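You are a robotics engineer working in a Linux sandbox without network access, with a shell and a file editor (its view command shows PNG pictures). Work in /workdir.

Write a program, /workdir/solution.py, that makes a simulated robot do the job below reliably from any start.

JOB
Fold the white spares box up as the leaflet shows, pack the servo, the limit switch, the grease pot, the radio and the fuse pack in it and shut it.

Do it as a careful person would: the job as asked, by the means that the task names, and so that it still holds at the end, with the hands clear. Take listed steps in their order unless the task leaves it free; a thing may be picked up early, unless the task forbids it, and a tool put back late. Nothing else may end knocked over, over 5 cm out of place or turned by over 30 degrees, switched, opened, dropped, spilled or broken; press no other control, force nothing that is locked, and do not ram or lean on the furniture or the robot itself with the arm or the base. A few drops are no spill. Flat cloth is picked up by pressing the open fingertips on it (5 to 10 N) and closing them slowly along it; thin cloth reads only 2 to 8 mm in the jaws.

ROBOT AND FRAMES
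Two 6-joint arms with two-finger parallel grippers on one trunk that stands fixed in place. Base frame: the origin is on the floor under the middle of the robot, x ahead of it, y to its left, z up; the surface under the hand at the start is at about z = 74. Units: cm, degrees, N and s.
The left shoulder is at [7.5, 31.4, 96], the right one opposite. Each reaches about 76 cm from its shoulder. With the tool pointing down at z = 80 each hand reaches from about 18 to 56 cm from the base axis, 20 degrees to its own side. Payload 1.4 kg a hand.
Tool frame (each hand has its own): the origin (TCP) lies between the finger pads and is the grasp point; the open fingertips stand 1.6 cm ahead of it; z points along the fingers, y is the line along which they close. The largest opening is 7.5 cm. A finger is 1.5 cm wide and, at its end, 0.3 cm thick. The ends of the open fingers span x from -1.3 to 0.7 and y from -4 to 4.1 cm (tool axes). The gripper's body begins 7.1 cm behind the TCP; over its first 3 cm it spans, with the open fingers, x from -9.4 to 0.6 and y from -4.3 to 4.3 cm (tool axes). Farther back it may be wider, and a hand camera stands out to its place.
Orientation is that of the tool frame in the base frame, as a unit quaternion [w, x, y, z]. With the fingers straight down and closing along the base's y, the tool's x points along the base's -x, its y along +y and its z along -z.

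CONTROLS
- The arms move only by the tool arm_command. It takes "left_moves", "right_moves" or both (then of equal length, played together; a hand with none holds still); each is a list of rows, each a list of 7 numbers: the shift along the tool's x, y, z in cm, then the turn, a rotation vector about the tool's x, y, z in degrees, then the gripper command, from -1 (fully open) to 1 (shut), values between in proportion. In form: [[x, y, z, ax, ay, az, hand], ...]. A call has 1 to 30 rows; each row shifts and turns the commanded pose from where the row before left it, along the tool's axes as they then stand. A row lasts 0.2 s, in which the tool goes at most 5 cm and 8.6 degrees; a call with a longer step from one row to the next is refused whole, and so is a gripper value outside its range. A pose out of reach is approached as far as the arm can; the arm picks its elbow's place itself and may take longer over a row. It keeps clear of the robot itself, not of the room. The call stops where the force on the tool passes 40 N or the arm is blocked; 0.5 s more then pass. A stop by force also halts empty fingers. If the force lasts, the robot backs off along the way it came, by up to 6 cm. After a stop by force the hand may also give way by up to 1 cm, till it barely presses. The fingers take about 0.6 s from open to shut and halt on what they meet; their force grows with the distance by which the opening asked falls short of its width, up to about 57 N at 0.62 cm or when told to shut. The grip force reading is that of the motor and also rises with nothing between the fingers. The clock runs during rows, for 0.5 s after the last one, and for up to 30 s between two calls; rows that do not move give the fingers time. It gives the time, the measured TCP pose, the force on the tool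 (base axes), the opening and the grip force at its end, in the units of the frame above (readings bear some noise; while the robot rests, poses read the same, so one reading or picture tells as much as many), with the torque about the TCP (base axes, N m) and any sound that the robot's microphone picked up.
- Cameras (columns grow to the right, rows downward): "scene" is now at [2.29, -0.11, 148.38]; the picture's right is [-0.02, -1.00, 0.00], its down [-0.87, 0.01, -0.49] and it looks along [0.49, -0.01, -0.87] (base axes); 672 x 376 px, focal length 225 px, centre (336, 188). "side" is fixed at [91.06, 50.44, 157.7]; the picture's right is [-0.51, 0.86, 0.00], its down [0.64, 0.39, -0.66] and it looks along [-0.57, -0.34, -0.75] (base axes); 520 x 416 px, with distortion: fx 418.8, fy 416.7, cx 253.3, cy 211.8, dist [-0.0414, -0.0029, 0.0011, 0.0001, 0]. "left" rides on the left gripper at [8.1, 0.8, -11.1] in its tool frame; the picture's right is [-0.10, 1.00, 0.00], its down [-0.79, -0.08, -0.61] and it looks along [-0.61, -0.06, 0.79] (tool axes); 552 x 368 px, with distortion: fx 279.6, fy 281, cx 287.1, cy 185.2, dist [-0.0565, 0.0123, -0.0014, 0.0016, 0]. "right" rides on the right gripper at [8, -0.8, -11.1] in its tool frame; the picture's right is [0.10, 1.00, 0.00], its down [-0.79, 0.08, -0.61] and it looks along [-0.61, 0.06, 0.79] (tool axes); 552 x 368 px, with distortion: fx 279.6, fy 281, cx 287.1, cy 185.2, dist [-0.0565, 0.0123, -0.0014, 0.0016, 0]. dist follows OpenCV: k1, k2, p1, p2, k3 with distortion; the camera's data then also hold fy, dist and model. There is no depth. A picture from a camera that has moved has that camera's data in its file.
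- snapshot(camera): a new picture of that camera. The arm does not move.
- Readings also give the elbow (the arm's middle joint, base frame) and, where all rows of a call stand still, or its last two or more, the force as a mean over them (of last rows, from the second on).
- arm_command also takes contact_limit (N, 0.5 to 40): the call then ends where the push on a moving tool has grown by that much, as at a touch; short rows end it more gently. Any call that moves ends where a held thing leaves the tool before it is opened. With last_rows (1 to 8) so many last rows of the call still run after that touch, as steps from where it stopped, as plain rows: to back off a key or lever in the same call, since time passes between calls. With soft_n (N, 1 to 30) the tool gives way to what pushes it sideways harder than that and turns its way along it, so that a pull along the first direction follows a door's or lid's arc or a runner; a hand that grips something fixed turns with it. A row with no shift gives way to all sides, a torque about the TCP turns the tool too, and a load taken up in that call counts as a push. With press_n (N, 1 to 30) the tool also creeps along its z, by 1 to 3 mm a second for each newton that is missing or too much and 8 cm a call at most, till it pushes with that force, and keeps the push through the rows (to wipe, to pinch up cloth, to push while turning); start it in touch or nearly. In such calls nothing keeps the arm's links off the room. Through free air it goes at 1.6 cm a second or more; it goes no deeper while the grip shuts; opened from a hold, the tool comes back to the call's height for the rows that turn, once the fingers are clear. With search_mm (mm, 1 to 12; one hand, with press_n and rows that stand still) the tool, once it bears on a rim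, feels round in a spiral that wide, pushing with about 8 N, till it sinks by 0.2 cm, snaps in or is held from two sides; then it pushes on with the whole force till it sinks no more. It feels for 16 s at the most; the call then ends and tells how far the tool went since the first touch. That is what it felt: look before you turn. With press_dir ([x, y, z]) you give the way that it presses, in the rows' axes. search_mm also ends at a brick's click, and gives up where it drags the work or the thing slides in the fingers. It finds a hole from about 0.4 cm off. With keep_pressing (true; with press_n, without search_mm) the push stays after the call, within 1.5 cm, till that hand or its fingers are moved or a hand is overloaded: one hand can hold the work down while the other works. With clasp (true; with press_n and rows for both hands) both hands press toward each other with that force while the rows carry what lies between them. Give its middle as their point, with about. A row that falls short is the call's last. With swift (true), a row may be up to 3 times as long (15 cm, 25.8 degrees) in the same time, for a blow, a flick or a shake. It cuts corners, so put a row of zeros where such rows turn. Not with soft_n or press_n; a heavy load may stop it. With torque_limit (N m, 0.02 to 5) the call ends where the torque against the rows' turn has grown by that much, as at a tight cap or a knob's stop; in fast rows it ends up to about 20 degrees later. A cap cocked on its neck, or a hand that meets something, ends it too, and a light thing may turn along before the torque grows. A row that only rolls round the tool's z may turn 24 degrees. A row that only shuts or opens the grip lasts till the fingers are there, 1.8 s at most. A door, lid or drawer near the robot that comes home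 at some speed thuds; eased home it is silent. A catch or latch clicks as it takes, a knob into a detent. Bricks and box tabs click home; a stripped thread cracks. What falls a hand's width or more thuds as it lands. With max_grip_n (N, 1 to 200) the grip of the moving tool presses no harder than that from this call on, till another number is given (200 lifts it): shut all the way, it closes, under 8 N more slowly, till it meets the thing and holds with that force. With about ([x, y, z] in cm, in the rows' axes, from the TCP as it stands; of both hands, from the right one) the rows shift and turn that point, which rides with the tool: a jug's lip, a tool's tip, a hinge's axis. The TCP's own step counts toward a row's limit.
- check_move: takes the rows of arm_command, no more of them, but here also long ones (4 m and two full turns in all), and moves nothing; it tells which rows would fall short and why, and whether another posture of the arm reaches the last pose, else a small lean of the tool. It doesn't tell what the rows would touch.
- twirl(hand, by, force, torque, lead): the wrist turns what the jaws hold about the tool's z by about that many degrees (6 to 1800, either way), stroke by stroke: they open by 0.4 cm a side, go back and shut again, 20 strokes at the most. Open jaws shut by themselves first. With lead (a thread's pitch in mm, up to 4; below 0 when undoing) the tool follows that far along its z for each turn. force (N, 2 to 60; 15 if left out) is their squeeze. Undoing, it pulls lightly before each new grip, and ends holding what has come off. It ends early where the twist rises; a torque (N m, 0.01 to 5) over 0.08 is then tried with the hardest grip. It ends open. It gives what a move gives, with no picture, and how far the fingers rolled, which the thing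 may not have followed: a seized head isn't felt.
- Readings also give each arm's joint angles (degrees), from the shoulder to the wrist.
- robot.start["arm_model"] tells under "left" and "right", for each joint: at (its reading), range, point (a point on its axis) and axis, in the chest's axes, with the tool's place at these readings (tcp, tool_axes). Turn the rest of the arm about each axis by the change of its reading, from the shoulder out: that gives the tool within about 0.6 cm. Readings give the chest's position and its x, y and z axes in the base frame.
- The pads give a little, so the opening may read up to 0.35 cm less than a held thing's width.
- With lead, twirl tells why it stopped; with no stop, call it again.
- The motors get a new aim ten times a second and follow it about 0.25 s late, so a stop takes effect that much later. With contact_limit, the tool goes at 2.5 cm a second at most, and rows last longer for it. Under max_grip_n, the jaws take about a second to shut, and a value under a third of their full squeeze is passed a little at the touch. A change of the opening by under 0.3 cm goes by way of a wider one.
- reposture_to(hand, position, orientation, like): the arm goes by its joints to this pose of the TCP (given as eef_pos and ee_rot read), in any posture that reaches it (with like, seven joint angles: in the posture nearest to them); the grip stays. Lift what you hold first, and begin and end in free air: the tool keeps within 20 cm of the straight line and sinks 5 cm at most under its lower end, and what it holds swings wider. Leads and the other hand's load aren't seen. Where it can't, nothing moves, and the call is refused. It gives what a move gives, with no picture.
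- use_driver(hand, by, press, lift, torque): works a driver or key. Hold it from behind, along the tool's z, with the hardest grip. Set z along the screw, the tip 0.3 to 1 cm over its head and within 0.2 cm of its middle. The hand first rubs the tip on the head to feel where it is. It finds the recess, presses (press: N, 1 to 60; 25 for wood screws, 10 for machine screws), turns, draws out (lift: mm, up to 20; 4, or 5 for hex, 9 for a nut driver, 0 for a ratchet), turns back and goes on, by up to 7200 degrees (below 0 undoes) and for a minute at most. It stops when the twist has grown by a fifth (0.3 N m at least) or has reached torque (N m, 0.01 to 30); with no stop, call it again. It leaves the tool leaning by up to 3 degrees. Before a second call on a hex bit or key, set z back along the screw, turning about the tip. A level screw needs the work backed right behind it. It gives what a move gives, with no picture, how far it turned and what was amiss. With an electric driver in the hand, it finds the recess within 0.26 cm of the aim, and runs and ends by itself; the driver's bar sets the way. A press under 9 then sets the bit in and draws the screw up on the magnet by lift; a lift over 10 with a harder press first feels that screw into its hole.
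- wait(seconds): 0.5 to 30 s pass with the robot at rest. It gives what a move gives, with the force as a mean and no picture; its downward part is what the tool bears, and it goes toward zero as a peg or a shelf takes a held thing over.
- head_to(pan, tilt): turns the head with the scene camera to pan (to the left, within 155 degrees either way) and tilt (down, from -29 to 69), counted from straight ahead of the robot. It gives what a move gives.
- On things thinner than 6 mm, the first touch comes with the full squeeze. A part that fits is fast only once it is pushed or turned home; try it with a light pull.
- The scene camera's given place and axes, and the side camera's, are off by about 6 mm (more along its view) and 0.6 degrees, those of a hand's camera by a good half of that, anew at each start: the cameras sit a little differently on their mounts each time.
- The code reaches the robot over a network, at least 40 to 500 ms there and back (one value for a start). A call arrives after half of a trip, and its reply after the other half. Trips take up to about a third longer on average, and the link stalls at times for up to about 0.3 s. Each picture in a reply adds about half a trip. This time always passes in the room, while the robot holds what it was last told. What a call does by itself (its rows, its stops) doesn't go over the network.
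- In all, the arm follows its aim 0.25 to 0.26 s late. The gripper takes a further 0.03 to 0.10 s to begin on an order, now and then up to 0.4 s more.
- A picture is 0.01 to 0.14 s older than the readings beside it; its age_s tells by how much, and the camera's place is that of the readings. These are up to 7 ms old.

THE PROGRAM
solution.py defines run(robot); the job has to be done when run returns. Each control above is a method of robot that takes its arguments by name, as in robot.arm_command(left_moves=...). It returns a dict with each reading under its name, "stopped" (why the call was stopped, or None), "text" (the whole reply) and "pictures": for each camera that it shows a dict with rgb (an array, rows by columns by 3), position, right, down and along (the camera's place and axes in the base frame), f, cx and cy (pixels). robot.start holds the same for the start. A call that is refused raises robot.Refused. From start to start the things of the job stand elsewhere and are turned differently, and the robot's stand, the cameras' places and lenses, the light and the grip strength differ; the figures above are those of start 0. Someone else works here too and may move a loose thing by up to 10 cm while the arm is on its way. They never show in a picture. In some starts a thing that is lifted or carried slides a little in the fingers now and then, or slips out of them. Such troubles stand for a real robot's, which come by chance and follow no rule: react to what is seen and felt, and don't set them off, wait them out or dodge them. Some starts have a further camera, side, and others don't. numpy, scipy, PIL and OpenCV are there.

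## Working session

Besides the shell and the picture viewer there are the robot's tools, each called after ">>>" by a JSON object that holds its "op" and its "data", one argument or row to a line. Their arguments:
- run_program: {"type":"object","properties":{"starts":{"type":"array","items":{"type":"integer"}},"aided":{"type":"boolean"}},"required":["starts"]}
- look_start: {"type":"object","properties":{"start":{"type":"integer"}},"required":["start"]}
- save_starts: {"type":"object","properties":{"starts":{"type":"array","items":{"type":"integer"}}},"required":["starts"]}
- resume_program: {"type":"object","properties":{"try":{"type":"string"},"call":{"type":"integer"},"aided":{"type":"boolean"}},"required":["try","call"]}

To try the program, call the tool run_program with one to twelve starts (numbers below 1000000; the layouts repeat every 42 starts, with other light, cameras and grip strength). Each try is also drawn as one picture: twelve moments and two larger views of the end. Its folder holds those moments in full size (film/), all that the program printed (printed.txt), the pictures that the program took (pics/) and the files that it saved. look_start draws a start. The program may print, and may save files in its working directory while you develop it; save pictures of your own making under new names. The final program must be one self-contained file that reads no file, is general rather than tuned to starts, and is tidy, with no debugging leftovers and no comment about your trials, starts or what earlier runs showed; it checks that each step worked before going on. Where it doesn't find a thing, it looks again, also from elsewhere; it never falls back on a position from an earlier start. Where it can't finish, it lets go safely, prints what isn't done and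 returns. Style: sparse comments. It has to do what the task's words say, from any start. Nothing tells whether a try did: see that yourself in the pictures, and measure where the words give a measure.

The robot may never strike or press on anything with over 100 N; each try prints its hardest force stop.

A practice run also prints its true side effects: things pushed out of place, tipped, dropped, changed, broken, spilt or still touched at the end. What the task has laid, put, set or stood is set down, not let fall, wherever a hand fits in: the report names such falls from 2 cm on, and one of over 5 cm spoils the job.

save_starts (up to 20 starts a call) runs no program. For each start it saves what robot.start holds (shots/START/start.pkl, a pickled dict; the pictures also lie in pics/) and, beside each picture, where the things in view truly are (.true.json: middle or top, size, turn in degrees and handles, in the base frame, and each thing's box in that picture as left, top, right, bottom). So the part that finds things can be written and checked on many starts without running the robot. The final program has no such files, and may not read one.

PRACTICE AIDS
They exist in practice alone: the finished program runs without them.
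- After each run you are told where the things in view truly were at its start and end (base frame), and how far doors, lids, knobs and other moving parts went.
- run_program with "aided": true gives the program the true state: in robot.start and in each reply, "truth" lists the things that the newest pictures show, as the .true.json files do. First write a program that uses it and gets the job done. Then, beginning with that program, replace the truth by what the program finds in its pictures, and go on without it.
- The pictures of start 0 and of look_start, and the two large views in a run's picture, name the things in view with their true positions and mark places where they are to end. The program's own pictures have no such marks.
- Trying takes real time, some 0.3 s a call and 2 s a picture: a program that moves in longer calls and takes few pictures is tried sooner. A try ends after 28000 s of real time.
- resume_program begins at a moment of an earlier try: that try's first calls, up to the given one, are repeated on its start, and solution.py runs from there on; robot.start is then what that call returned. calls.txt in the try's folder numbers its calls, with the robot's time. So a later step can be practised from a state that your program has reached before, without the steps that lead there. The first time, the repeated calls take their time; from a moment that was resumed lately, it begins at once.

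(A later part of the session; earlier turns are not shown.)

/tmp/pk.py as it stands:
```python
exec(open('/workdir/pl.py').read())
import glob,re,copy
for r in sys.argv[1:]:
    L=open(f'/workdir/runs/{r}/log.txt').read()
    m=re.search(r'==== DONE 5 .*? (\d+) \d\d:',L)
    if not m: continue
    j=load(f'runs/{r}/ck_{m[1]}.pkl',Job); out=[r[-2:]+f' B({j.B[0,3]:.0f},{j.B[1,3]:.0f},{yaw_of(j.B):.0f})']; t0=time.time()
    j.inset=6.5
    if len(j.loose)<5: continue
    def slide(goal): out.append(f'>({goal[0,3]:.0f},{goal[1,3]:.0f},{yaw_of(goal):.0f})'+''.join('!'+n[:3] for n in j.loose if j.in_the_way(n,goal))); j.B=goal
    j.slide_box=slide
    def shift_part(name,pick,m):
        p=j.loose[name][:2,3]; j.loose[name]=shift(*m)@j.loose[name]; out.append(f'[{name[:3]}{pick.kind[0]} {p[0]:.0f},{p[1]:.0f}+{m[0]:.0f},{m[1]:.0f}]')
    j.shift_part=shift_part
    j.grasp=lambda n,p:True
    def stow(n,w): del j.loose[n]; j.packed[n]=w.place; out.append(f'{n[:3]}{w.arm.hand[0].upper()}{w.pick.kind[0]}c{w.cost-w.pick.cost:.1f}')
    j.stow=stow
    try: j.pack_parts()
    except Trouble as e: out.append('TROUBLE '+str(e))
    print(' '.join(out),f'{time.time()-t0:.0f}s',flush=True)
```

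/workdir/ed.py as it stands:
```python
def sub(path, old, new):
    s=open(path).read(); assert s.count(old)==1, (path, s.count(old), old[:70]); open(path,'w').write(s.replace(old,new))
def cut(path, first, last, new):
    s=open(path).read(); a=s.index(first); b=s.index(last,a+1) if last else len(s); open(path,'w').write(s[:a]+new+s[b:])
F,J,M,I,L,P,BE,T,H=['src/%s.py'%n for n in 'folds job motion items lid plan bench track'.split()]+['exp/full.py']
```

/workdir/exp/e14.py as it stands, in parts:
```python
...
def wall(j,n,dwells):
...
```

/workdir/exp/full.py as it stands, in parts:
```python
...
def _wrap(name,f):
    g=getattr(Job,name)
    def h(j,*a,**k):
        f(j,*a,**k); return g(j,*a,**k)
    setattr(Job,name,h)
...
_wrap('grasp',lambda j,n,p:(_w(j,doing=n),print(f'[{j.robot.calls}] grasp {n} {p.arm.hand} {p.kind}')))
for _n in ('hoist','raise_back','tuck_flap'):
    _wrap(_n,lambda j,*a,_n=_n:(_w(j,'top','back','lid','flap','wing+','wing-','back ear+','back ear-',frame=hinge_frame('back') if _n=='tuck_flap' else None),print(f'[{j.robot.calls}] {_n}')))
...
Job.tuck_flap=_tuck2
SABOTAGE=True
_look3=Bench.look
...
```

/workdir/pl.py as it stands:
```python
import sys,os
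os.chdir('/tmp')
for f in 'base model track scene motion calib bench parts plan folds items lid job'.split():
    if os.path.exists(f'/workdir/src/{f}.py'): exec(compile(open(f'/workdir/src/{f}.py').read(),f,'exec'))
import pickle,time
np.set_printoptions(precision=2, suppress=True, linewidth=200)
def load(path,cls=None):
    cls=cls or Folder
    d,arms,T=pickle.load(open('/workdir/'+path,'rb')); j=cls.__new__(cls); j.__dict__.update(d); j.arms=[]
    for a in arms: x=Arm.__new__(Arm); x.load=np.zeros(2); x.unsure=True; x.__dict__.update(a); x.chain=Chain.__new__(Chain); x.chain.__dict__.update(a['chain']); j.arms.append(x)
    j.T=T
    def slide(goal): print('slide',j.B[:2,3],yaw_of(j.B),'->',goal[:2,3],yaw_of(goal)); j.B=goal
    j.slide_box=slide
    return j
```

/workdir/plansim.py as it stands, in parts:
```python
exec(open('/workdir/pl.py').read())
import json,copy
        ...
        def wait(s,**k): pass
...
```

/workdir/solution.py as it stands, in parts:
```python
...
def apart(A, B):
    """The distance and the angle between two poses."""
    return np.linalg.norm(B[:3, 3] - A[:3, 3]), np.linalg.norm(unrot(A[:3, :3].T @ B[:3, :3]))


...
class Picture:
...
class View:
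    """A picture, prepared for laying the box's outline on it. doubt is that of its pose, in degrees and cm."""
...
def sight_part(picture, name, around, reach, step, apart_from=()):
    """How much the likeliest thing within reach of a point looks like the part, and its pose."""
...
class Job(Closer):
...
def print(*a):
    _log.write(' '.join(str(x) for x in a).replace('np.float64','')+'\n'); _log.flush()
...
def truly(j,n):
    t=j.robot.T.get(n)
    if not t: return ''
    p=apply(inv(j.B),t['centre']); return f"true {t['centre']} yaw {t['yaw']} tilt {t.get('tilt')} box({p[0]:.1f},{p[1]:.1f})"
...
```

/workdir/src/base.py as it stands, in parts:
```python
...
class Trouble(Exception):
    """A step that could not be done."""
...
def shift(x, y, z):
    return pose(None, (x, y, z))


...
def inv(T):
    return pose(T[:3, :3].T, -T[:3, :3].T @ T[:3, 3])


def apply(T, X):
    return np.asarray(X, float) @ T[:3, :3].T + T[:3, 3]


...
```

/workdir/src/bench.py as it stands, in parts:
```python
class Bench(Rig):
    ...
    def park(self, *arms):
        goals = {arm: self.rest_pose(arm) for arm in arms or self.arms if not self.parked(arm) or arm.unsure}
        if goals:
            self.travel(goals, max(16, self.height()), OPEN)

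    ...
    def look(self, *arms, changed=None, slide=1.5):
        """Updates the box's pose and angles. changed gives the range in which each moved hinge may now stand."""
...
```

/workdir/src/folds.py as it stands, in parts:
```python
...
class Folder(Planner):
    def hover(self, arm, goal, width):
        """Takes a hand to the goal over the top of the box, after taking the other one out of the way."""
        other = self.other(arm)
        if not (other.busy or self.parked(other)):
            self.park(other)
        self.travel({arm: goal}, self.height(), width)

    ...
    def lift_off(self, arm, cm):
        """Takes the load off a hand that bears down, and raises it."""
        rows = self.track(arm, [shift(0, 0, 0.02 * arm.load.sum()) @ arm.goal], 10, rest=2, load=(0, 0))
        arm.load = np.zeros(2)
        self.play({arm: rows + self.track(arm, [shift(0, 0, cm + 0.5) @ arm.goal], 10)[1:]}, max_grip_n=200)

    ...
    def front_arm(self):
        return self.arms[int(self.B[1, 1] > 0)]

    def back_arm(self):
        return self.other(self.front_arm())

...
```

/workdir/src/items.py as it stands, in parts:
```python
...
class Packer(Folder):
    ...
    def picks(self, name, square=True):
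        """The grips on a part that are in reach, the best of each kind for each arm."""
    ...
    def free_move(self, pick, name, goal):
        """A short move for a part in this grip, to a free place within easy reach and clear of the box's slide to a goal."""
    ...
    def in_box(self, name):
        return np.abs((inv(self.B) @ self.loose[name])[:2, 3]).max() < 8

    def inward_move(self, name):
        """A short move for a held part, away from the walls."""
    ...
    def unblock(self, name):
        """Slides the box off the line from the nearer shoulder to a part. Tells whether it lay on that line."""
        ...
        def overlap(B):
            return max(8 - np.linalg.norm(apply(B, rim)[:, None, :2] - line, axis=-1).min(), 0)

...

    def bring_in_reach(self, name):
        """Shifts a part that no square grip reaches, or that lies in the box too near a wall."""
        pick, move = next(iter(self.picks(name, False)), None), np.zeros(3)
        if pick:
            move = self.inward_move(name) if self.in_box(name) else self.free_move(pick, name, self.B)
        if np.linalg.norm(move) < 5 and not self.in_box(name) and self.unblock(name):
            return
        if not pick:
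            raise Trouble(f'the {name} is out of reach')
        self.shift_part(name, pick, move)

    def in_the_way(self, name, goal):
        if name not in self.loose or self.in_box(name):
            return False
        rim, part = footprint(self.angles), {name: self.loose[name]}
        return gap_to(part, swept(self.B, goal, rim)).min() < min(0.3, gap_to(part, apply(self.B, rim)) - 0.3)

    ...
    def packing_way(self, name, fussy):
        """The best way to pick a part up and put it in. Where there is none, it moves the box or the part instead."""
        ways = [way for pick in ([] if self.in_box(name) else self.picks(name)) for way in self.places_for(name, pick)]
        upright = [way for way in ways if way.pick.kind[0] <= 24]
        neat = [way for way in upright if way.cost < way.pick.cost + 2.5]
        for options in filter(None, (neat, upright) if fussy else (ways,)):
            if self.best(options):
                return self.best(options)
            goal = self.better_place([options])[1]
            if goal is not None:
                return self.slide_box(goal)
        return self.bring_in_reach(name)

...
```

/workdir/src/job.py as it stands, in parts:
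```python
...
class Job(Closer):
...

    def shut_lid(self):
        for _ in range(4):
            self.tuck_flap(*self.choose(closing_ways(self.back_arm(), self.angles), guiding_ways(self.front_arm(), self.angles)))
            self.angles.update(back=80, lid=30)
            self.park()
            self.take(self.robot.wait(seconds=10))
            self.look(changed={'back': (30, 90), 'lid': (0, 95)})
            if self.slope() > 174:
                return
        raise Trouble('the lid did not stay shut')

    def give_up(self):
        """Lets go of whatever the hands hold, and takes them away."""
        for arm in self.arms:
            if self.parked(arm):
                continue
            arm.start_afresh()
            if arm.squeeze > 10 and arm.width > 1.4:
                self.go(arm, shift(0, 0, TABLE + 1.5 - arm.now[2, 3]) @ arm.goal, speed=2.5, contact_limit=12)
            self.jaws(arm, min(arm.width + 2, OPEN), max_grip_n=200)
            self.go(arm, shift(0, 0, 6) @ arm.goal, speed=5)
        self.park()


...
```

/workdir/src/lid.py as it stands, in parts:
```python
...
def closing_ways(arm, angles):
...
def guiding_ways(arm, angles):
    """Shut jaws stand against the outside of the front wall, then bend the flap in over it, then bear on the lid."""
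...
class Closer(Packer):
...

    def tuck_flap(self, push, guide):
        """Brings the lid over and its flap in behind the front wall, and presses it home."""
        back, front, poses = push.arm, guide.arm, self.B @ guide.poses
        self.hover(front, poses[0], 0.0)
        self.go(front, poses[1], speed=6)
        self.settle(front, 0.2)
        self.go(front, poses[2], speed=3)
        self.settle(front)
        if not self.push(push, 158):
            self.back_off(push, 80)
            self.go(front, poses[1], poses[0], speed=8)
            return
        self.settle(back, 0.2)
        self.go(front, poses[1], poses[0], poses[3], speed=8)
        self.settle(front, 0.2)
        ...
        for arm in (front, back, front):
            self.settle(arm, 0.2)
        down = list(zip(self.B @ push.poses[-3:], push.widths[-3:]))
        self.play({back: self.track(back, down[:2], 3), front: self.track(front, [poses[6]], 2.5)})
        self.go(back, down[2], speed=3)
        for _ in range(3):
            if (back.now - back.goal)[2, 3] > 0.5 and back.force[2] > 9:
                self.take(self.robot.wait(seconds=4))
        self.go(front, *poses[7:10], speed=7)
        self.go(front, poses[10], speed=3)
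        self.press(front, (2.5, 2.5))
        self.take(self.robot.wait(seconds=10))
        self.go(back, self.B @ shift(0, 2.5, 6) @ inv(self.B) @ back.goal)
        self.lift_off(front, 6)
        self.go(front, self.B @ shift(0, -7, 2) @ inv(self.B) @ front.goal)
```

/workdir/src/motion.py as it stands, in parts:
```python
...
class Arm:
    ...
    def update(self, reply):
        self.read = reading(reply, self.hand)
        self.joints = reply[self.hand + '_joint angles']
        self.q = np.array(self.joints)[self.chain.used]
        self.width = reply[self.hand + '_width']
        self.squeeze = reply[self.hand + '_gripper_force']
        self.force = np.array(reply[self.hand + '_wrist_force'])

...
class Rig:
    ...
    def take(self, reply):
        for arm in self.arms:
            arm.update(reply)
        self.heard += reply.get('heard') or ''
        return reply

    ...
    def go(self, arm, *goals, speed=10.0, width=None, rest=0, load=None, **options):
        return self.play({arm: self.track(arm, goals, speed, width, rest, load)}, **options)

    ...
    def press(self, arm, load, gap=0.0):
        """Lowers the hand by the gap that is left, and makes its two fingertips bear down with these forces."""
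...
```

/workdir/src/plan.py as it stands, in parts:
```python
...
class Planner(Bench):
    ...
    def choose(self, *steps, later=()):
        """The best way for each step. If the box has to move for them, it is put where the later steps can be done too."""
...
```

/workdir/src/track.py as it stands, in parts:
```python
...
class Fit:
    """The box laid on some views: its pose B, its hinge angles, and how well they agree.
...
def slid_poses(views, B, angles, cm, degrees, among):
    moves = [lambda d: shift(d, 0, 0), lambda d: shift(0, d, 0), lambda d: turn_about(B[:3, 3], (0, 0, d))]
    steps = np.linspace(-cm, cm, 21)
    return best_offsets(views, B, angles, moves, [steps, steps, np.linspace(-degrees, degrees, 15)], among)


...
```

```bash
cd /workdir && python3 - <<'EOF'
from ed import *
cut(I,"    def bring_in_reach(self, name):","    def in_the_way",'''    def bring_in_reach(self, name, needed):
        """Shifts a part that no upright grip reaches, or that lies in the box too near a wall."""
        shifts = [(pick, self.inward_move(name) if self.in_box(name) else self.free_move(pick, name, self.B))
                  for pick in self.picks(name, False)[:4]]
        useful = [(pick, move) for pick, move in shifts if self.in_box(name) or np.linalg.norm(move) > 5]
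        if useful:
            self.shift_part(name, *useful[0])
        elif not self.unblock(name) and needed:
            if not shifts:
                raise Trouble(f'the {name} is out of reach')
            self.shift_part(name, *shifts[0])

''')
sub(I,"return max(8 - np.linalg.norm(apply(B, rim)","return max(11 - np.linalg.norm(apply(B, rim)")
sub(I,"        for options in filter(None, (neat, upright) if fussy else (ways,)):","        for options in filter(None, (neat, upright, not fussy and ways)):")
sub(I,"return self.bring_in_reach(name)","return self.bring_in_reach(name, not (fussy and ways))")
# A: closure check
cut(J,"    def shut_lid(self):","    def give_up",'''    def look_at_lid(self):
        """Finds the lid's slope. Near the end of its way, a fit for each slope tells shut from ajar."""
        self.angles.update(back=80, lid=30)
        self.park()
        self.take(self.robot.wait(seconds=10))
        views = self.look(changed={'back': (30, 90), 'lid': (0, 95)}).views
        if self.slope() > 140:
            fits = []
            for slope in (150, 156, 160, 164, 168, 172, 180):
                angles = {**self.angles, 'back': 88, 'lid': slope - 88, 'flap': 88, 'wing+': 90, 'wing-': 90}
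                fits.append(max((Fit(views, B, angles, slide=1, reaches=(4, 3, 2))
                                 for B in [self.B] + slid_poses(views, self.B, angles, 1.5, 5, None)), key=lambda f: f.merit))
            self.angles.update(back=88, lid=max(fits, key=Fit.share).angles['lid'])

    def shut_lid(self):
        ajar = False
        for _ in range(6):
            guides = guiding_ways(self.front_arm(), self.angles)
            if ajar:
                self.press_home(self.choose(guides))
            else:
                self.angles['lid'] = min(self.angles['lid'], 50)
                self.tuck_flap(*self.choose(closing_ways(self.back_arm(), self.angles), guides))
            self.look_at_lid()
            if self.slope() > 174:
                return
            ajar = self.slope() > 162 and not ajar
        raise Trouble('the lid did not stay shut')

''')
cut(L,"        self.go(front, *poses[7:10], speed=7)","        self.go(front, self.B @ shift(0, -7, 2)",'''        self.go(front, *poses[7:10], speed=7)
        self.bear_on_lid(guide)
        self.go(back, self.B @ shift(0, 2.5, 6) @ inv(self.B) @ back.goal)
        self.lift_off(front, 6)
''')
sub(L,"    def tuck_flap(self, push, guide):",'''    def bear_on_lid(self, guide):
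        self.go(guide.arm, self.B @ guide.poses[10], speed=3, contact_limit=20)
        self.press(guide.arm, (2.5, 2.5))
        self.take(self.robot.wait(seconds=10))

    def press_home(self, guide):
        """Presses down a lid whose flap is in, but not all the way."""
        self.hover(guide.arm, shift(0, 0, 2) @ self.B @ guide.poses[9], 0.0)
        self.bear_on_lid(guide)
        self.lift_off(guide.arm, 6)

    def tuck_flap(self, push, guide):''')
EOF
(OMP_NUM_THREADS=1 python3 /tmp/pk.py 079_start53 079_start76 > /tmp/o1 2>&1 &  OMP_NUM_THREADS=1 python3 /tmp/pk.py 078_start73 079_start75 > /tmp/o2 2>&1; wait); cat /tmp/o1 /tmp/o2
```

```text
53 B(54,-5,17) >(52,4,17) [ser50 71,-12+-12,0] serR24c0.6 >(48,1,17) limR24c0.7 [gre41 68,-20+-16,0] greR24c1.9 radL0c0.4 [fus41 60,56+-15,-5] fusL24c0.7 12s
76 B(49,-11,14) [ser50 73,-34+-12,10] serR24c0.0 limR24c0.7 greR0c1.9 radL24c0.8 [fus33 66,32+-16,0] >(47,-8,20) fusL24c0.8 8s
73 B(43,3,3) serR0c0.0 [lim45 68,-13+-11,-4] limR24c0.0 greL24c0.1 radL24c1.4 fusL12c1.9 8s
75 B(44,21,176) >(44,18,176) serR24c0.0 >(42,12,170) limR24c0.0 greR24c1.7 [rad41 59,51+-12,-10] radL0c0.0 [fus45 68,41+-16,0] fusL0c0.0 11s
```

```bash
cd /workdir && python3 - <<'EOF'
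from ed import *
sub(L,"speed=3, contact_limit=20)","speed=3)")
sub('/workdir/exp/full.py',"SABOTAGE=True","SABOTAGE=False")
sub('/workdir/exp/full.py',"for _n in ('hoist','raise_back','tuck_flap'):","_wrap('unblock',lambda j,n:print('NOTE unblock'))\n_wrap('press_home',lambda j,n:print('NOTE press_home'))\n_cp=Job.check_parts\ndef _cp2(j):\n    old=dict(j.loose); _cp(j)\n    for n in old:\n        if apart(old[n],j.loose[n])[0]>0.01: print('NOTE refreshed',n,old[n][:2,3],j.loose[n][:2,3],truly(j,n)[:28])\nJob.check_parts=_cp2\nfor _n in ('hoist','raise_back','tuck_flap'):")
EOF
./b2 exp/full.py; python3 -m py_compile solution.py && echo ok; sed -n 150,175p src/lid.py | head -5; tail -22 src/lid.py
cat > /tmp/c3.py <<'EOF'
exec(open('/workdir/pl.py').read())
import glob
def loadv(path):
    d=pickle.load(open(path,'rb')); vs=[]
    for p,doubt in d['views']:
        P=Picture.__new__(Picture); P.balls=[]; P.__dict__.update(p); vs.append(View(P,doubt))
    return vs,d
# check_parts on head pictures with parked arms
for r in sorted(glob.glob('/workdir/runs/079_start*')):
    out=[]
    for p in sorted(glob.glob(r+'/look_*.pkl'),key=lambda s:int(s.split('_')[-1][:-4]))[::5]:
        ck=p.replace('look_','ck_')
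        if not os.path.exists(ck): continue
        j=load(ck[9:],Job); vs,d=loadv(p); pic=vs[-1].picture
        for n,P in j.loose.items():
            m=sight_part(pic,n,P[:3,3],1.5,0.3)[0]
            if m<0.4:
                m2,S=sight_part(pic,n,P[:3,3],21,0.3); t=d['T'].get(n,{}).get('centre',[0,0])
                out.append(f'{n[:3]}{m:.1f}'+(f'->{m2:.2f}e{np.linalg.norm(S[:2,3]-t[:2]):.0f}' if m2>0.52 else ''))
    print(r[-2:],' '.join(out),flush=True)
EOF
OMP_NUM_THREADS=1 timeout 200 python3 /tmp/c3.py
```

```text
ok
        self.push(way, 104)
        self.take(self.robot.wait(seconds=8))
        self.back_off(way, 36)
        self.angles['back'] = 60

        self.settle(front)
        if not self.push(push, 158):
            self.back_off(push, 80)
            self.go(front, poses[1], poses[0], speed=8)
            return
        self.settle(back, 0.2)
        self.go(front, poses[1], poses[0], poses[3], speed=8)
        self.settle(front, 0.2)
        self.go(front, poses[4], poses[5], speed=3)
        for arm in (front, back, front):
            self.settle(arm, 0.2)
        down = list(zip(self.B @ push.poses[-3:], push.widths[-3:]))
        self.play({back: self.track(back, down[:2], 3), front: self.track(front, [poses[6]], 2.5)})
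        self.go(back, down[2], speed=3)
        for _ in range(3):
            if (back.now - back.goal)[2, 3] > 0.5 and back.force[2] > 9:
                self.take(self.robot.wait(seconds=4))
        self.go(front, *poses[7:10], speed=7)
        self.bear_on_lid(guide)
        self.go(back, self.B @ shift(0, 2.5, 6) @ inv(self.B) @ back.goal)
        self.lift_off(front, 6)
        self.go(front, self.B @ shift(0, -7, 2) @ inv(self.B) @ front.goal)
46 rad0.4 fus-0.0 fus0.0 rad-0.0 fus-0.0 fus-0.0 lim-0.0 fus-0.0 rad-0.0
53 ser0.1 lim0.0 gre0.0 rad0.0 rad0.0 ser0.0 lim0.0 gre0.0 rad-0.0 fus0.0 ser-0.0 gre-0.0 fus0.0
54 gre0.4 fus0.3 rad0.0 rad-0.0
57 rad0.2 fus0.0 rad-0.0 fus0.0 ser0.2 lim-0.0 gre-0.0 fus0.3 rad-0.0 fus-0.0 lim0.0 rad0.2 ser-0.0 gre0.0 rad-0.0 fus0.3 fus-0.0 lim0.0 fus0.1
61 rad0.0 fus0.0 lim0.0->0.55e1 rad-0.0 fus0.0 fus0.4 rad0.0 rad0.0
62 lim-0.0 ser0.3 lim0.0 rad-0.0 rad0.2 rad0.0 gre0.3
66 ser0.2 lim-0.0 gre-0.0 lim0.0 fus-0.0 rad-0.0 fus0.0 fus-0.0 fus0.0 lim-0.0
67 fus-0.0 gre-0.0 rad0.1 fus0.0 lim-0.0 gre0.0 fus-0.0 fus0.0
75 rad0.0 ser-0.0 lim0.2 gre-0.0 rad0.0 rad0.1 fus0.3 gre-0.0 gre0.3 lim0.0
76 lim0.0 rad0.0 fus0.4 lim0.0 gre0.0 rad0.0 lim-0.0 fus0.0 fus0.0 fus-0.0
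77 rad0.3 fus0.0 gre-0.0 fus0.0
81 gre-0.0 rad0.4 fus0.0 rad-0.0 fus0.0 rad0.0 gre0.0 fus0.0
```

```bash
cd /workdir && (OMP_NUM_THREADS=1 nohup nice -n 19 python3 plansim.py $(seq 0 41) > /tmp/plansim.out 2>&1 &)
```

```text
(no output)
```

>>> {"op": "run_program", "data": {
  "starts": [86,89,92,93,95,97,100,102,107,112,117,120],
  "aided": true
}}

```text
start 86: the program ran to its end; ended at 2070 s after 1071 calls; force stops 0; side effects: none; picture: runs/080_start86/film.png
truly, at the start (base frame, cm): white spares box middle [50.6, 4.2, 74.1], turned 2.0 degrees; servo middle [43.4, -27.0, 75.0], turned 23.0 degrees; white spares box inside top [50.6, 4.4, 74.3], turned 2.0 degrees; limit switch middle [59.2, -19.6, 74.9], turned 27.0 degrees; grease pot middle [63.2, -27.0, 75.2], turned -1.0 degrees; radio middle [36.3, 37.3, 75.0], turned -31.0 degrees; fuse pack middle [54.6, 51.7, 75.1], turned 60.0 degrees; battery cell middle [43.5, -53.0, 75.7], turned -90.0 degrees; battery cell middle [43.5, -47.5, 75.7], turned -90.0 degrees; gear motor middle [43.0, -59.5, 75.9], turned -90.0 degrees; line sensor middle [44.0, -41.5, 75.8], turned -90.0 degrees; parts board middle [48.5, -51.5, 75.0], turned -90.0 degrees; white spares box left back ear middle [39.2, 15.5, 74.1], turned to 0.0 degrees (shut 90.0, open 0.0); long spacer middle [55.0, -49.8, 76.3], turned -90.0 degrees; long spacer middle [55.0, -54.0, 76.3], turned -90.0 degrees; rover wheel middle [54.0, -60.5, 77.6], turned -172.0 degrees
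truly, at the end (base frame, cm): white spares box middle [44.7, -2.2, 74.1], turned -3.0 degrees; servo middle [40.2, -6.2, 75.3], turned 85.0 degrees; white spares box inside top [44.7, -2.1, 74.3], turned -3.0 degrees; limit switch middle [48.7, -6.7, 75.2], turned 86.0 degrees; grease pot middle [45.7, -1.8, 75.5], turned -5.0 degrees; radio middle [42.9, 3.2, 75.3], turned -3.0 degrees; fuse pack middle [50.0, 1.4, 75.4], turned 87.0 degrees; battery cell middle [43.5, -47.5, 75.7], turned -90.0 degrees; battery cell middle [43.5, -53.0, 75.7], turned -90.0 degrees; line sensor middle [44.0, -41.5, 75.8], turned -90.0 degrees; gear motor middle [43.0, -59.5, 75.9], turned -90.0 degrees; parts board middle [48.5, -51.5, 75.0], turned -90.0 degrees; long spacer middle [55.0, -45.6, 76.3], turned -90.0 degrees; long spacer middle [55.0, -49.8, 76.3], turned -90.0 degrees; long spacer middle [55.0, -41.4, 76.3], turned -90.0 degrees; long spacer middle [55.0, -54.0, 76.3], turned -90.0 degrees
truly, parts that move: white spares box left back ear turns from 90 (shut) to 0 (open) degrees: 0 at the start, -1.3 to 157.4 on the way, 89.7 at the end; white spares box left lid wing turns from 90 (shut) to 0 (open) degrees: 0 at the start, 0 to 161.3 on the way, 93.7 at the end; white spares box lid flap turns from 90 (shut) to 0 (open) degrees: 0 at the start, 0 to 124.2 on the way, 87.7 at the end; white spares box back wall turns from 90 (shut) to 0 (open) degrees: -0 at the start, -3.5 to 90.5 on the way, 88.7 at the end; white spares box lid turns from 90 (shut) to 0 (open) degrees: 0 at the start, -1.7 to 92.3 on the way, 92.3 at the end; white spares box right back ear turns from 90 (shut) to 0 (open) degrees: 0 at the start, 0 to 154.4 on the way, 89.5 at the end; white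 spares box right lid wing turns from 90 (shut) to 0 (open) degrees: 0 at the start, 0 to 159.1 on the way, 93.6 at the end; white spares box right side turns from 90 (shut) to 0 (open) degrees: 0 at the start, 0 to 131 on the way, 89.1 at the end

start 89: the program ran to its end; ended at 1987 s after 966 calls; force stops 2, the hardest at 40 N; side effects: none; picture: runs/080_start89/film.png
truly, at the start (base frame, cm): white spares box middle [39.0, -6.8, 74.1], turned -17.0 degrees; servo middle [29.0, -30.0, 75.0], turned -58.0 degrees; white spares box inside top [39.1, -6.6, 74.3], turned -17.0 degrees; limit switch middle [49.2, -29.0, 74.9], turned -99.0 degrees; grease pot middle [57.0, -28.5, 75.2], turned -71.0 degrees; radio middle [31.9, 42.8, 75.0], turned 162.0 degrees; fuse pack middle [41.2, 33.6, 75.1], turned 92.0 degrees; battery cell middle [33.5, -53.0, 75.7], turned -90.0 degrees; gear motor middle [33.0, -59.5, 75.9], turned -90.0 degrees; battery cell middle [33.5, -47.5, 75.7], turned -90.0 degrees; parts board middle [38.5, -51.5, 75.0], turned -90.0 degrees; rover wheel middle [44.0, -60.5, 77.6], turned -172.0 degrees; white spares box left back ear middle [31.9, 7.5, 74.1], turned to 0.0 degrees (shut 90.0, open 0.0); long spacer middle [45.0, -54.0, 76.3], turned -90.0 degrees; line sensor middle [34.0, -41.5, 75.8], turned -90.0 degrees; white spares box left lid wing middle [36.2, 18.2, 74.1], turned to 0.0 degrees (shut 90.0, open 0.0)
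truly, at the end (base frame, cm): white spares box middle [38.8, -11.6, 74.1], turned -7.0 degrees; servo middle [33.4, -15.1, 75.3], turned 81.0 degrees; white spares box inside top [38.8, -11.4, 74.3], turned -7.0 degrees; limit switch middle [42.7, -16.5, 75.2], turned -7.0 degrees; grease pot middle [39.5, -11.6, 75.5], turned 177.0 degrees; radio middle [35.8, -6.3, 75.3], turned 171.0 degrees; fuse pack middle [44.1, -8.4, 75.4], turned -97.0 degrees; battery cell middle [33.5, -47.5, 75.7], turned -90.0 degrees; battery cell middle [33.5, -53.0, 75.7], turned -90.0 degrees; line sensor middle [34.0, -41.5, 75.8], turned -90.0 degrees; gear motor middle [33.0, -59.5, 75.9], turned -90.0 degrees; parts board middle [38.5, -51.5, 75.0], turned -90.0 degrees; long spacer middle [45.0, -49.8, 76.3], turned -90.0 degrees; long spacer middle [45.0, -45.6, 76.3], turned -90.0 degrees; long spacer middle [45.0, -54.0, 76.3], turned -90.0 degrees; long spacer middle [45.0, -41.4, 76.3], turned -90.0 degrees
truly, parts that move: white spares box left back ear turns from 90 (shut) to 0 (open) degrees: 0 at the start, -1.3 to 156.6 on the way, 89.6 at the end; white spares box left lid wing turns from 90 (shut) to 0 (open) degrees: 0 at the start, 0 to 158.5 on the way, 90.8 at the end; white spares box lid turns from 90 (shut) to 0 (open) degrees: 0 at the start, -1.4 to 92.7 on the way, 92.7 at the end; white spares box lid flap turns from 90 (shut) to 0 (open) degrees: 0 at the start, 0 to 123.1 on the way, 86.9 at the end; white spares box right lid wing turns from 90 (shut) to 0 (open) degrees: 0 at the start, 0 to 157.5 on the way, 93.1 at the end; white spares box back wall turns from 90 (shut) to 0 (open) degrees: -0 at the start, -6.8 to 90.5 on the way, 87.4 at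 the end; white spares box right back ear turns from 90 (shut) to 0 (open) degrees: 0 at the start, 0 to 155.2 on the way, 89.4 at the end; white spares box right side turns from 90 (shut) to 0 (open) degrees: 0 at the start, 0 to 131.9 on the way, 88.9 at the end

start 92: the program ran to its end; ended at 1585 s after 914 calls; force stops 0; side effects: none; picture: runs/080_start92/film.png
truly, at the start (base frame, cm): white spares box middle [38.2, -1.4, 74.1], turned 8.0 degrees; servo middle [39.1, -28.1, 75.0], turned -159.0 degrees; white spares box inside top [38.2, -1.3, 74.3], turned 8.0 degrees; limit switch middle [49.4, -25.6, 74.9], turned -12.0 degrees; grease pot middle [29.1, -28.0, 75.2], turned -99.0 degrees; radio middle [38.4, 48.0, 75.0], turned 158.0 degrees; fuse pack middle [50.3, 45.1, 75.1], turned -131.0 degrees; white spares box wall top middle [40.2, -15.7, 74.1], turned to -0.0 degrees (shut 90.0, open 0.0); white spares box front wall middle [39.9, -12.9, 74.1], turned to -0.0 degrees (shut 90.0, open 0.0); white spares box inner wall middle [40.6, -18.4, 74.1], turned to 0.0 degrees (shut 90.0, open 0.0); white spares box left front ear middle [28.9, -14.6, 74.1], turned to -0.0 degrees (shut 90.0, open 0.0); white spares box right front ear middle [50.9, -11.5, 74.1], turned to -0.0 degrees (shut 90.0, open 0.0); white spares box left side middle [27.2, -3.0, 74.1], turned to 0.0 degrees (shut 90.0, open 0.0); white spares box right side middle [49.2, 0.1, 74.1], turned to 0.0 degrees (shut 90.0, open 0.0); white spares box lid flap middle [33.6, 31.6, 74.1], turned to 0.0 degrees (shut 90.0, open 0.0); line sensor middle [34.0, -41.5, 75.8], turned -90.0 degrees
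truly, at the end (base frame, cm): white spares box middle [39.8, -2.0, 74.1], turned -7.0 degrees; servo middle [35.0, -5.5, 75.3], turned -96.0 degrees; white spares box inside top [39.9, -1.9, 74.3], turned -7.0 degrees; limit switch middle [43.6, -7.0, 75.2], turned -7.0 degrees; grease pot middle [40.2, -2.1, 75.5], turned -122.0 degrees; radio middle [37.5, 3.8, 75.3], turned 173.0 degrees; fuse pack middle [45.4, 2.1, 75.4], turned 83.0 degrees; battery cell middle [33.5, -47.5, 75.7], turned -90.0 degrees; battery cell middle [33.5, -53.0, 75.7], turned -90.0 degrees; line sensor middle [34.0, -41.5, 75.8], turned -90.0 degrees; gear motor middle [33.0, -59.5, 75.9], turned -90.0 degrees; parts board middle [38.5, -51.5, 75.0], turned -90.0 degrees; long spacer middle [45.0, -45.6, 76.3], turned -90.0 degrees; long spacer middle [45.0, -49.8, 76.3], turned -90.0 degrees; long spacer middle [45.0, -41.4, 76.3], turned -90.0 degrees; long spacer middle [45.0, -54.0, 76.3], turned -90.0 degrees
truly, parts that move: white spares box wall top turns from 90 (shut) to 0 (open) degrees: -0 at the start, -3.5 to 88 on the way, 84.8 at the end; white spares box front wall turns from 90 (shut) to 0 (open) degrees: -0 at the start, -1.1 to 94.2 on the way, 89.4 at the end; white spares box inner wall turns from 90 (shut) to 0 (open) degrees: 0 at the start, 0 to 132.2 on the way, 94.3 at the end; white spares box left front ear turns from 90 (shut) to 0 (open) degrees: -0 at the start, -0 to 141.8 on the way, 89.6 at the end; white spares box right front ear turns from 90 (shut) to 0 (open) degrees: -0 at the start, -0 to 141 on the way, 89.6 at the end; white spares box left side turns from 90 (shut) to 0 (open) degrees: 0 at the start, 0 to 130.5 on the way, 89 at the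 end; white spares box right side turns from 90 (shut) to 0 (open) degrees: 0 at the start, 0 to 129.7 on the way, 89 at the end; white spares box lid flap turns from 90 (shut) to 0 (open) degrees: 0 at the start, 0 to 126.3 on the way, 86.8 at the end

start 93: the program ran to its end; ended at 1514 s after 823 calls; force stops 1, the hardest at 40 N; side effects: none; picture: runs/080_start93/film.png
truly, at the start (base frame, cm): white spares box middle [49.1, 7.4, 74.1], turned 33.0 degrees; servo middle [40.9, -19.5, 75.0], turned 22.0 degrees; white spares box inside top [49.0, 7.6, 74.3], turned 33.0 degrees; limit switch middle [74.2, -16.5, 74.9], turned -107.0 degrees; grease pot middle [52.0, -18.9, 75.2], turned 6.0 degrees; radio middle [41.2, 50.1, 75.0], turned 98.0 degrees; fuse pack middle [52.1, 48.2, 75.1], turned 29.0 degrees; gear motor middle [43.0, -49.5, 75.9], turned -90.0 degrees; battery cell middle [43.5, -43.0, 75.7], turned -90.0 degrees; battery cell middle [43.5, -37.5, 75.7], turned -90.0 degrees; parts board middle [48.5, -41.5, 75.0], turned -90.0 degrees; rover wheel middle [54.0, -50.5, 77.6], turned -172.0 degrees; line sensor middle [44.0, -31.5, 75.8], turned -90.0 degrees; long spacer middle [55.0, -44.0, 76.3], turned -90.0 degrees; white spares box left lid wing middle [28.1, 21.3, 74.1], turned to 0.0 degrees (shut 90.0, open 0.0); long spacer middle [55.0, -39.8, 76.3], turned -90.0 degrees
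truly, at the end (base frame, cm): white spares box middle [42.7, 0.2, 74.1], turned 0.0 degrees; servo middle [39.0, -4.3, 75.3], turned 179.0 degrees; white spares box inside top [42.7, 0.3, 74.3], turned 0.0 degrees; limit switch middle [74.2, -16.5, 74.9], turned -107.0 degrees; grease pot middle [52.0, -18.9, 75.2], turned 6.0 degrees; radio middle [41.2, 50.1, 75.0], turned 98.0 degrees; fuse pack middle [52.1, 48.2, 75.1], turned 29.0 degrees; gear motor middle [43.0, -49.5, 75.9], turned -90.0 degrees; battery cell middle [43.5, -43.0, 75.7], turned -90.0 degrees; white spares box lid flap middle [42.9, 32.5, 75.9], turned to 62.5 degrees (shut 90.0, open 0.0); battery cell middle [43.5, -37.5, 75.7], turned -90.0 degrees; white spares box left lid wing middle [34.7, 23.3, 76.1], turned to 91.7 degrees (shut 90.0, open 0.0); line sensor middle [44.0, -31.5, 75.8], turned -90.0 degrees; parts board middle [48.5, -41.5, 75.0], turned -90.0 degrees; rover wheel middle [54.0, -50.5, 77.6], turned -172.0 degrees; white spares box lid middle [42.9, 22.9, 74.2], turned to -0.1 degrees (shut 90.0, open 0.0)
truly, parts that move: white spares box left lid wing turns from 90 (shut) to 0 (open) degrees: 0 at the start, 0 to 155.5 on the way, 91.7 at the end; white spares box lid flap turns from 90 (shut) to 0 (open) degrees: 0 at the start, 0 to 109.8 on the way, 62.5 at the end; white spares box lid turns from 90 (shut) to 0 (open) degrees: -0 at the start, -0.3 to 6 on the way, -0.1 at the end; white spares box right lid wing turns from 90 (shut) to 0 (open) degrees: 0 at the start, 0 to 154.1 on the way, 90.5 at the end; white spares box back wall turns from 90 (shut) to 0 (open) degrees: -0 at the start, -7.6 to 6.2 on the way, 0 at the end; white spares box left back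 ear turns from 90 (shut) to 0 (open) degrees: 0 at the start, 0 to 151.3 on the way, 86.2 at the end; white spares box right back ear turns from 90 (shut) to 0 (open) degrees: 0 at the start, 0 to 156.8 on the way, 89.2 at the end; white spares box left side turns from 90 (shut) to 0 (open) degrees: 0 at the start, 0 to 128.9 on the way, 89.5 at the end

start 95: the program ran to its end; ended at 2288 s after 1184 calls; force stops 0; side effects: none; picture: runs/080_start95/film.png
truly, at the start (base frame, cm): white spares box middle [50.7, 5.8, 74.1], turned 16.0 degrees; servo middle [71.1, -10.8, 75.0], turned -27.0 degrees; white spares box inside top [50.7, 6.0, 74.3], turned 16.0 degrees; limit switch middle [61.6, -18.4, 74.9], turned -178.0 degrees; grease pot middle [68.4, -19.6, 75.2], turned -144.0 degrees; radio middle [47.7, 48.2, 75.0], turned 109.0 degrees; fuse pack middle [59.2, 56.4, 75.1], turned -46.0 degrees; white spares box left lid wing middle [34.6, 25.1, 74.1], turned to 0.0 degrees (shut 90.0, open 0.0); white spares box left back ear middle [36.8, 13.8, 74.1], turned to 0.0 degrees (shut 90.0, open 0.0); white spares box lid middle [44.4, 27.6, 74.1], turned to -0.0 degrees (shut 90.0, open 0.0); white spares box back wall middle [47.5, 17.0, 74.1], turned to -0.0 degrees (shut 90.0, open 0.0); white spares box lid flap middle [41.5, 37.9, 74.1], turned to 0.0 degrees (shut 90.0, open 0.0); battery cell middle [48.5, -43.0, 75.7], turned -90.0 degrees; gear motor middle [48.0, -49.5, 75.9], turned -90.0 degrees; white spares box left side middle [40.0, 2.7, 74.1], turned to 0.0 degrees (shut 90.0, open 0.0); battery cell middle [48.5, -37.5, 75.7], turned -90.0 degrees
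truly, at the end (base frame, cm): white spares box middle [50.7, -0.8, 74.1], turned 17.0 degrees; servo middle [47.6, -5.6, 75.3], turned -74.0 degrees; white spares box inside top [50.6, -0.6, 74.3], turned 17.0 degrees; limit switch middle [56.3, -3.6, 75.2], turned -163.0 degrees; grease pot middle [51.8, 0.1, 75.5], turned 168.0 degrees; radio middle [47.5, 3.2, 75.3], turned 19.0 degrees; fuse pack middle [53.9, 5.1, 75.4], turned -74.0 degrees; gear motor middle [48.0, -49.5, 75.9], turned -90.0 degrees; battery cell middle [48.5, -43.0, 75.7], turned -90.0 degrees; battery cell middle [48.5, -37.5, 75.7], turned -90.0 degrees; line sensor middle [49.0, -31.5, 75.8], turned -90.0 degrees; parts board middle [53.5, -41.5, 75.0], turned -90.0 degrees; rover wheel middle [59.0, -50.5, 77.6], turned -172.0 degrees; long spacer middle [60.0, -44.0, 76.3], turned -90.0 degrees; long spacer middle [60.0, -39.8, 76.3], turned -90.0 degrees; long spacer middle [60.0, -35.6, 76.3], turned -90.0 degrees
truly, parts that move: white spares box left lid wing turns from 90 (shut) to 0 (open) degrees: 0 at the start, 0 to 155.5 on the way, 88.9 at the end; white spares box left back ear turns from 90 (shut) to 0 (open) degrees: 0 at the start, -2.2 to 157.4 on the way, 89.6 at the end; white spares box lid turns from 90 (shut) to 0 (open) degrees: -0 at the start, -1.5 to 93.9 on the way, 93.9 at the end; white spares box back wall turns from 90 (shut) to 0 (open) degrees: -0 at the start, -1.7 to 90.5 on the way, 87.5 at the end; white spares box lid flap turns from 90 (shut) to 0 (open) degrees: 0 at the start, 0 to 122.4 on the way, 85.8 at the end; white spares box left side turns from 90 (shut) to 0 (open) degrees: 0 at the start, 0 to 135.5 on the way, 89.4 at the end;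 white spares box right lid wing turns from 90 (shut) to 0 (open) degrees: 0 at the start, 0 to 160.2 on the way, 94.9 at the end; white spares box right back ear turns from 90 (shut) to 0 (open) degrees: 0 at the start, 0 to 156.1 on the way, 89.4 at the end

start 97: the program ran to its end; ended at 1634 s after 803 calls; force stops 0; side effects: none; picture: runs/080_start97/film.png
truly, at the start (base frame, cm): white spares box middle [41.7, 1.6, 74.1], turned 18.0 degrees; servo middle [62.0, -21.9, 75.0], turned 0.0 degrees; white spares box inside top [41.7, 1.7, 74.3], turned 18.0 degrees; limit switch middle [46.9, -24.3, 74.9], turned -113.0 degrees; grease pot middle [27.3, -25.5, 75.2], turned -82.0 degrees; radio middle [28.4, 48.6, 75.0], turned -118.0 degrees; fuse pack middle [50.2, 37.4, 75.1], turned 163.0 degrees; battery cell middle [33.5, -42.5, 75.7], turned -90.0 degrees; battery cell middle [33.5, -48.0, 75.7], turned -90.0 degrees; line sensor middle [34.0, -36.5, 75.8], turned -90.0 degrees; gear motor middle [33.0, -54.5, 75.9], turned -90.0 degrees; parts board middle [38.5, -46.5, 75.0], turned -90.0 degrees; long spacer middle [45.0, -44.8, 76.3], turned -90.0 degrees; long spacer middle [45.0, -40.6, 76.3], turned -90.0 degrees; long spacer middle [45.0, -49.0, 76.3], turned -90.0 degrees; rover wheel middle [44.0, -55.5, 77.6], turned -172.0 degrees
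truly, at the end (base frame, cm): white spares box middle [35.9, -5.5, 74.1], turned 0.0 degrees; servo middle [40.5, -9.7, 75.3], turned 0.0 degrees; white spares box inside top [35.9, -5.3, 74.3], turned 0.0 degrees; limit switch middle [31.3, -9.6, 75.2], turned -1.0 degrees; grease pot middle [36.2, -5.2, 75.5], turned -66.0 degrees; radio middle [30.8, -1.7, 75.3], turned 90.0 degrees; fuse pack middle [40.7, -1.4, 75.4], turned 89.0 degrees; battery cell middle [33.5, -48.0, 75.7], turned -90.0 degrees; battery cell middle [33.5, -42.5, 75.7], turned -90.0 degrees; gear motor middle [33.0, -54.5, 75.9], turned -90.0 degrees; line sensor middle [34.0, -36.5, 75.8], turned -90.0 degrees; parts board middle [38.5, -46.5, 75.0], turned -90.0 degrees; rover wheel middle [44.0, -55.5, 77.6], turned -172.0 degrees; long spacer middle [45.0, -49.0, 76.3], turned -90.0 degrees; long spacer middle [45.0, -44.8, 76.3], turned -90.0 degrees; long spacer middle [45.0, -40.6, 76.3], turned -90.0 degrees
truly, parts that move: white spares box lid flap turns from 90 (shut) to 0 (open) degrees: 0 at the start, 0 to 123 on the way, 86.9 at the end; white spares box right back ear turns from 90 (shut) to 0 (open) degrees: 0 at the start, -0.2 to 157.4 on the way, 89.9 at the end; white spares box back wall turns from 90 (shut) to 0 (open) degrees: -0 at the start, -2.6 to 90.5 on the way, 87.5 at the end; white spares box right lid wing turns from 90 (shut) to 0 (open) degrees: 0 at the start, 0 to 160 on the way, 94.8 at the end; white spares box right side turns from 90 (shut) to 0 (open) degrees: 0 at the start, 0 to 132.8 on the way, 89.1 at the end; white spares box lid turns from 90 (shut) to 0 (open) degrees: 0 at the start, -1.5 to 92.8 on the way, 92.8 at the end; white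 spares box left back ear turns from 90 (shut) to 0 (open) degrees: 0 at the start, -0.1 to 156.6 on the way, 90 at the end; white spares box front wall turns from 90 (shut) to 0 (open) degrees: -0 at the start, -0.2 to 93.5 on the way, 89.4 at the end

start 100: the program ran to its end; ended at 1096 s after 590 calls; force stops 1, the hardest at 40 N; side effects: none; picture: runs/080_start100/film.png
truly, at the start (base frame, cm): white spares box middle [46.1, -13.5, 74.1], turned -5.0 degrees; servo middle [36.1, -38.1, 75.0], turned 20.0 degrees; white spares box inside top [46.1, -13.3, 74.3], turned -5.0 degrees; limit switch middle [51.1, -39.9, 74.9], turned -147.0 degrees; grease pot middle [61.5, -36.3, 75.2], turned 148.0 degrees; radio middle [45.9, 33.0, 75.0], turned 154.0 degrees; fuse pack middle [31.4, 23.8, 75.1], turned -124.0 degrees; white spares box left back ear middle [36.0, -1.0, 74.1], turned to 0.0 degrees (shut 90.0, open 0.0); white spares box left lid wing middle [38.0, 10.3, 74.1], turned to 0.0 degrees (shut 90.0, open 0.0); line sensor middle [39.0, -51.5, 75.8], turned -90.0 degrees; battery cell middle [38.5, -57.5, 75.7], turned -90.0 degrees; white spares box left side middle [35.0, -12.5, 74.1], turned to 0.0 degrees (shut 90.0, open 0.0); battery cell middle [38.5, -63.0, 75.7], turned -90.0 degrees; white spares box back wall middle [47.1, -1.9, 74.1], turned to -0.0 degrees (shut 90.0, open 0.0); white spares box lid middle [48.0, 9.2, 74.1], turned to 0.0 degrees (shut 90.0, open 0.0); gear motor middle [38.0, -69.5, 75.9], turned -90.0 degrees
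truly, at the end (base frame, cm): white spares box middle [48.4, -12.1, 74.2], turned -1.0 degrees; servo middle [36.1, -38.1, 75.0], turned 20.0 degrees; white spares box inside top [48.5, -11.9, 74.3], turned -1.0 degrees; limit switch middle [51.1, -39.9, 74.9], turned -147.0 degrees; grease pot middle [61.5, -36.3, 75.2], turned 148.0 degrees; radio middle [45.9, 33.0, 75.0], turned 154.0 degrees; fuse pack middle [31.4, 23.8, 75.1], turned -124.0 degrees; line sensor middle [39.0, -51.5, 75.8], turned -90.0 degrees; battery cell middle [38.5, -57.5, 75.7], turned -90.0 degrees; battery cell middle [38.5, -63.0, 75.7], turned -90.0 degrees; long spacer middle [50.0, -51.4, 76.3], turned -90.0 degrees; parts board middle [43.5, -61.5, 75.0], turned -90.0 degrees; long spacer middle [50.0, -55.6, 76.3], turned -90.0 degrees; gear motor middle [38.0, -69.5, 75.9], turned -90.0 degrees; white spares box left front ear middle [39.0, -23.7, 76.5], turned to 0.1 degrees (shut 90.0, open 0.0); long spacer middle [50.0, -59.8, 76.3], turned -90.0 degrees
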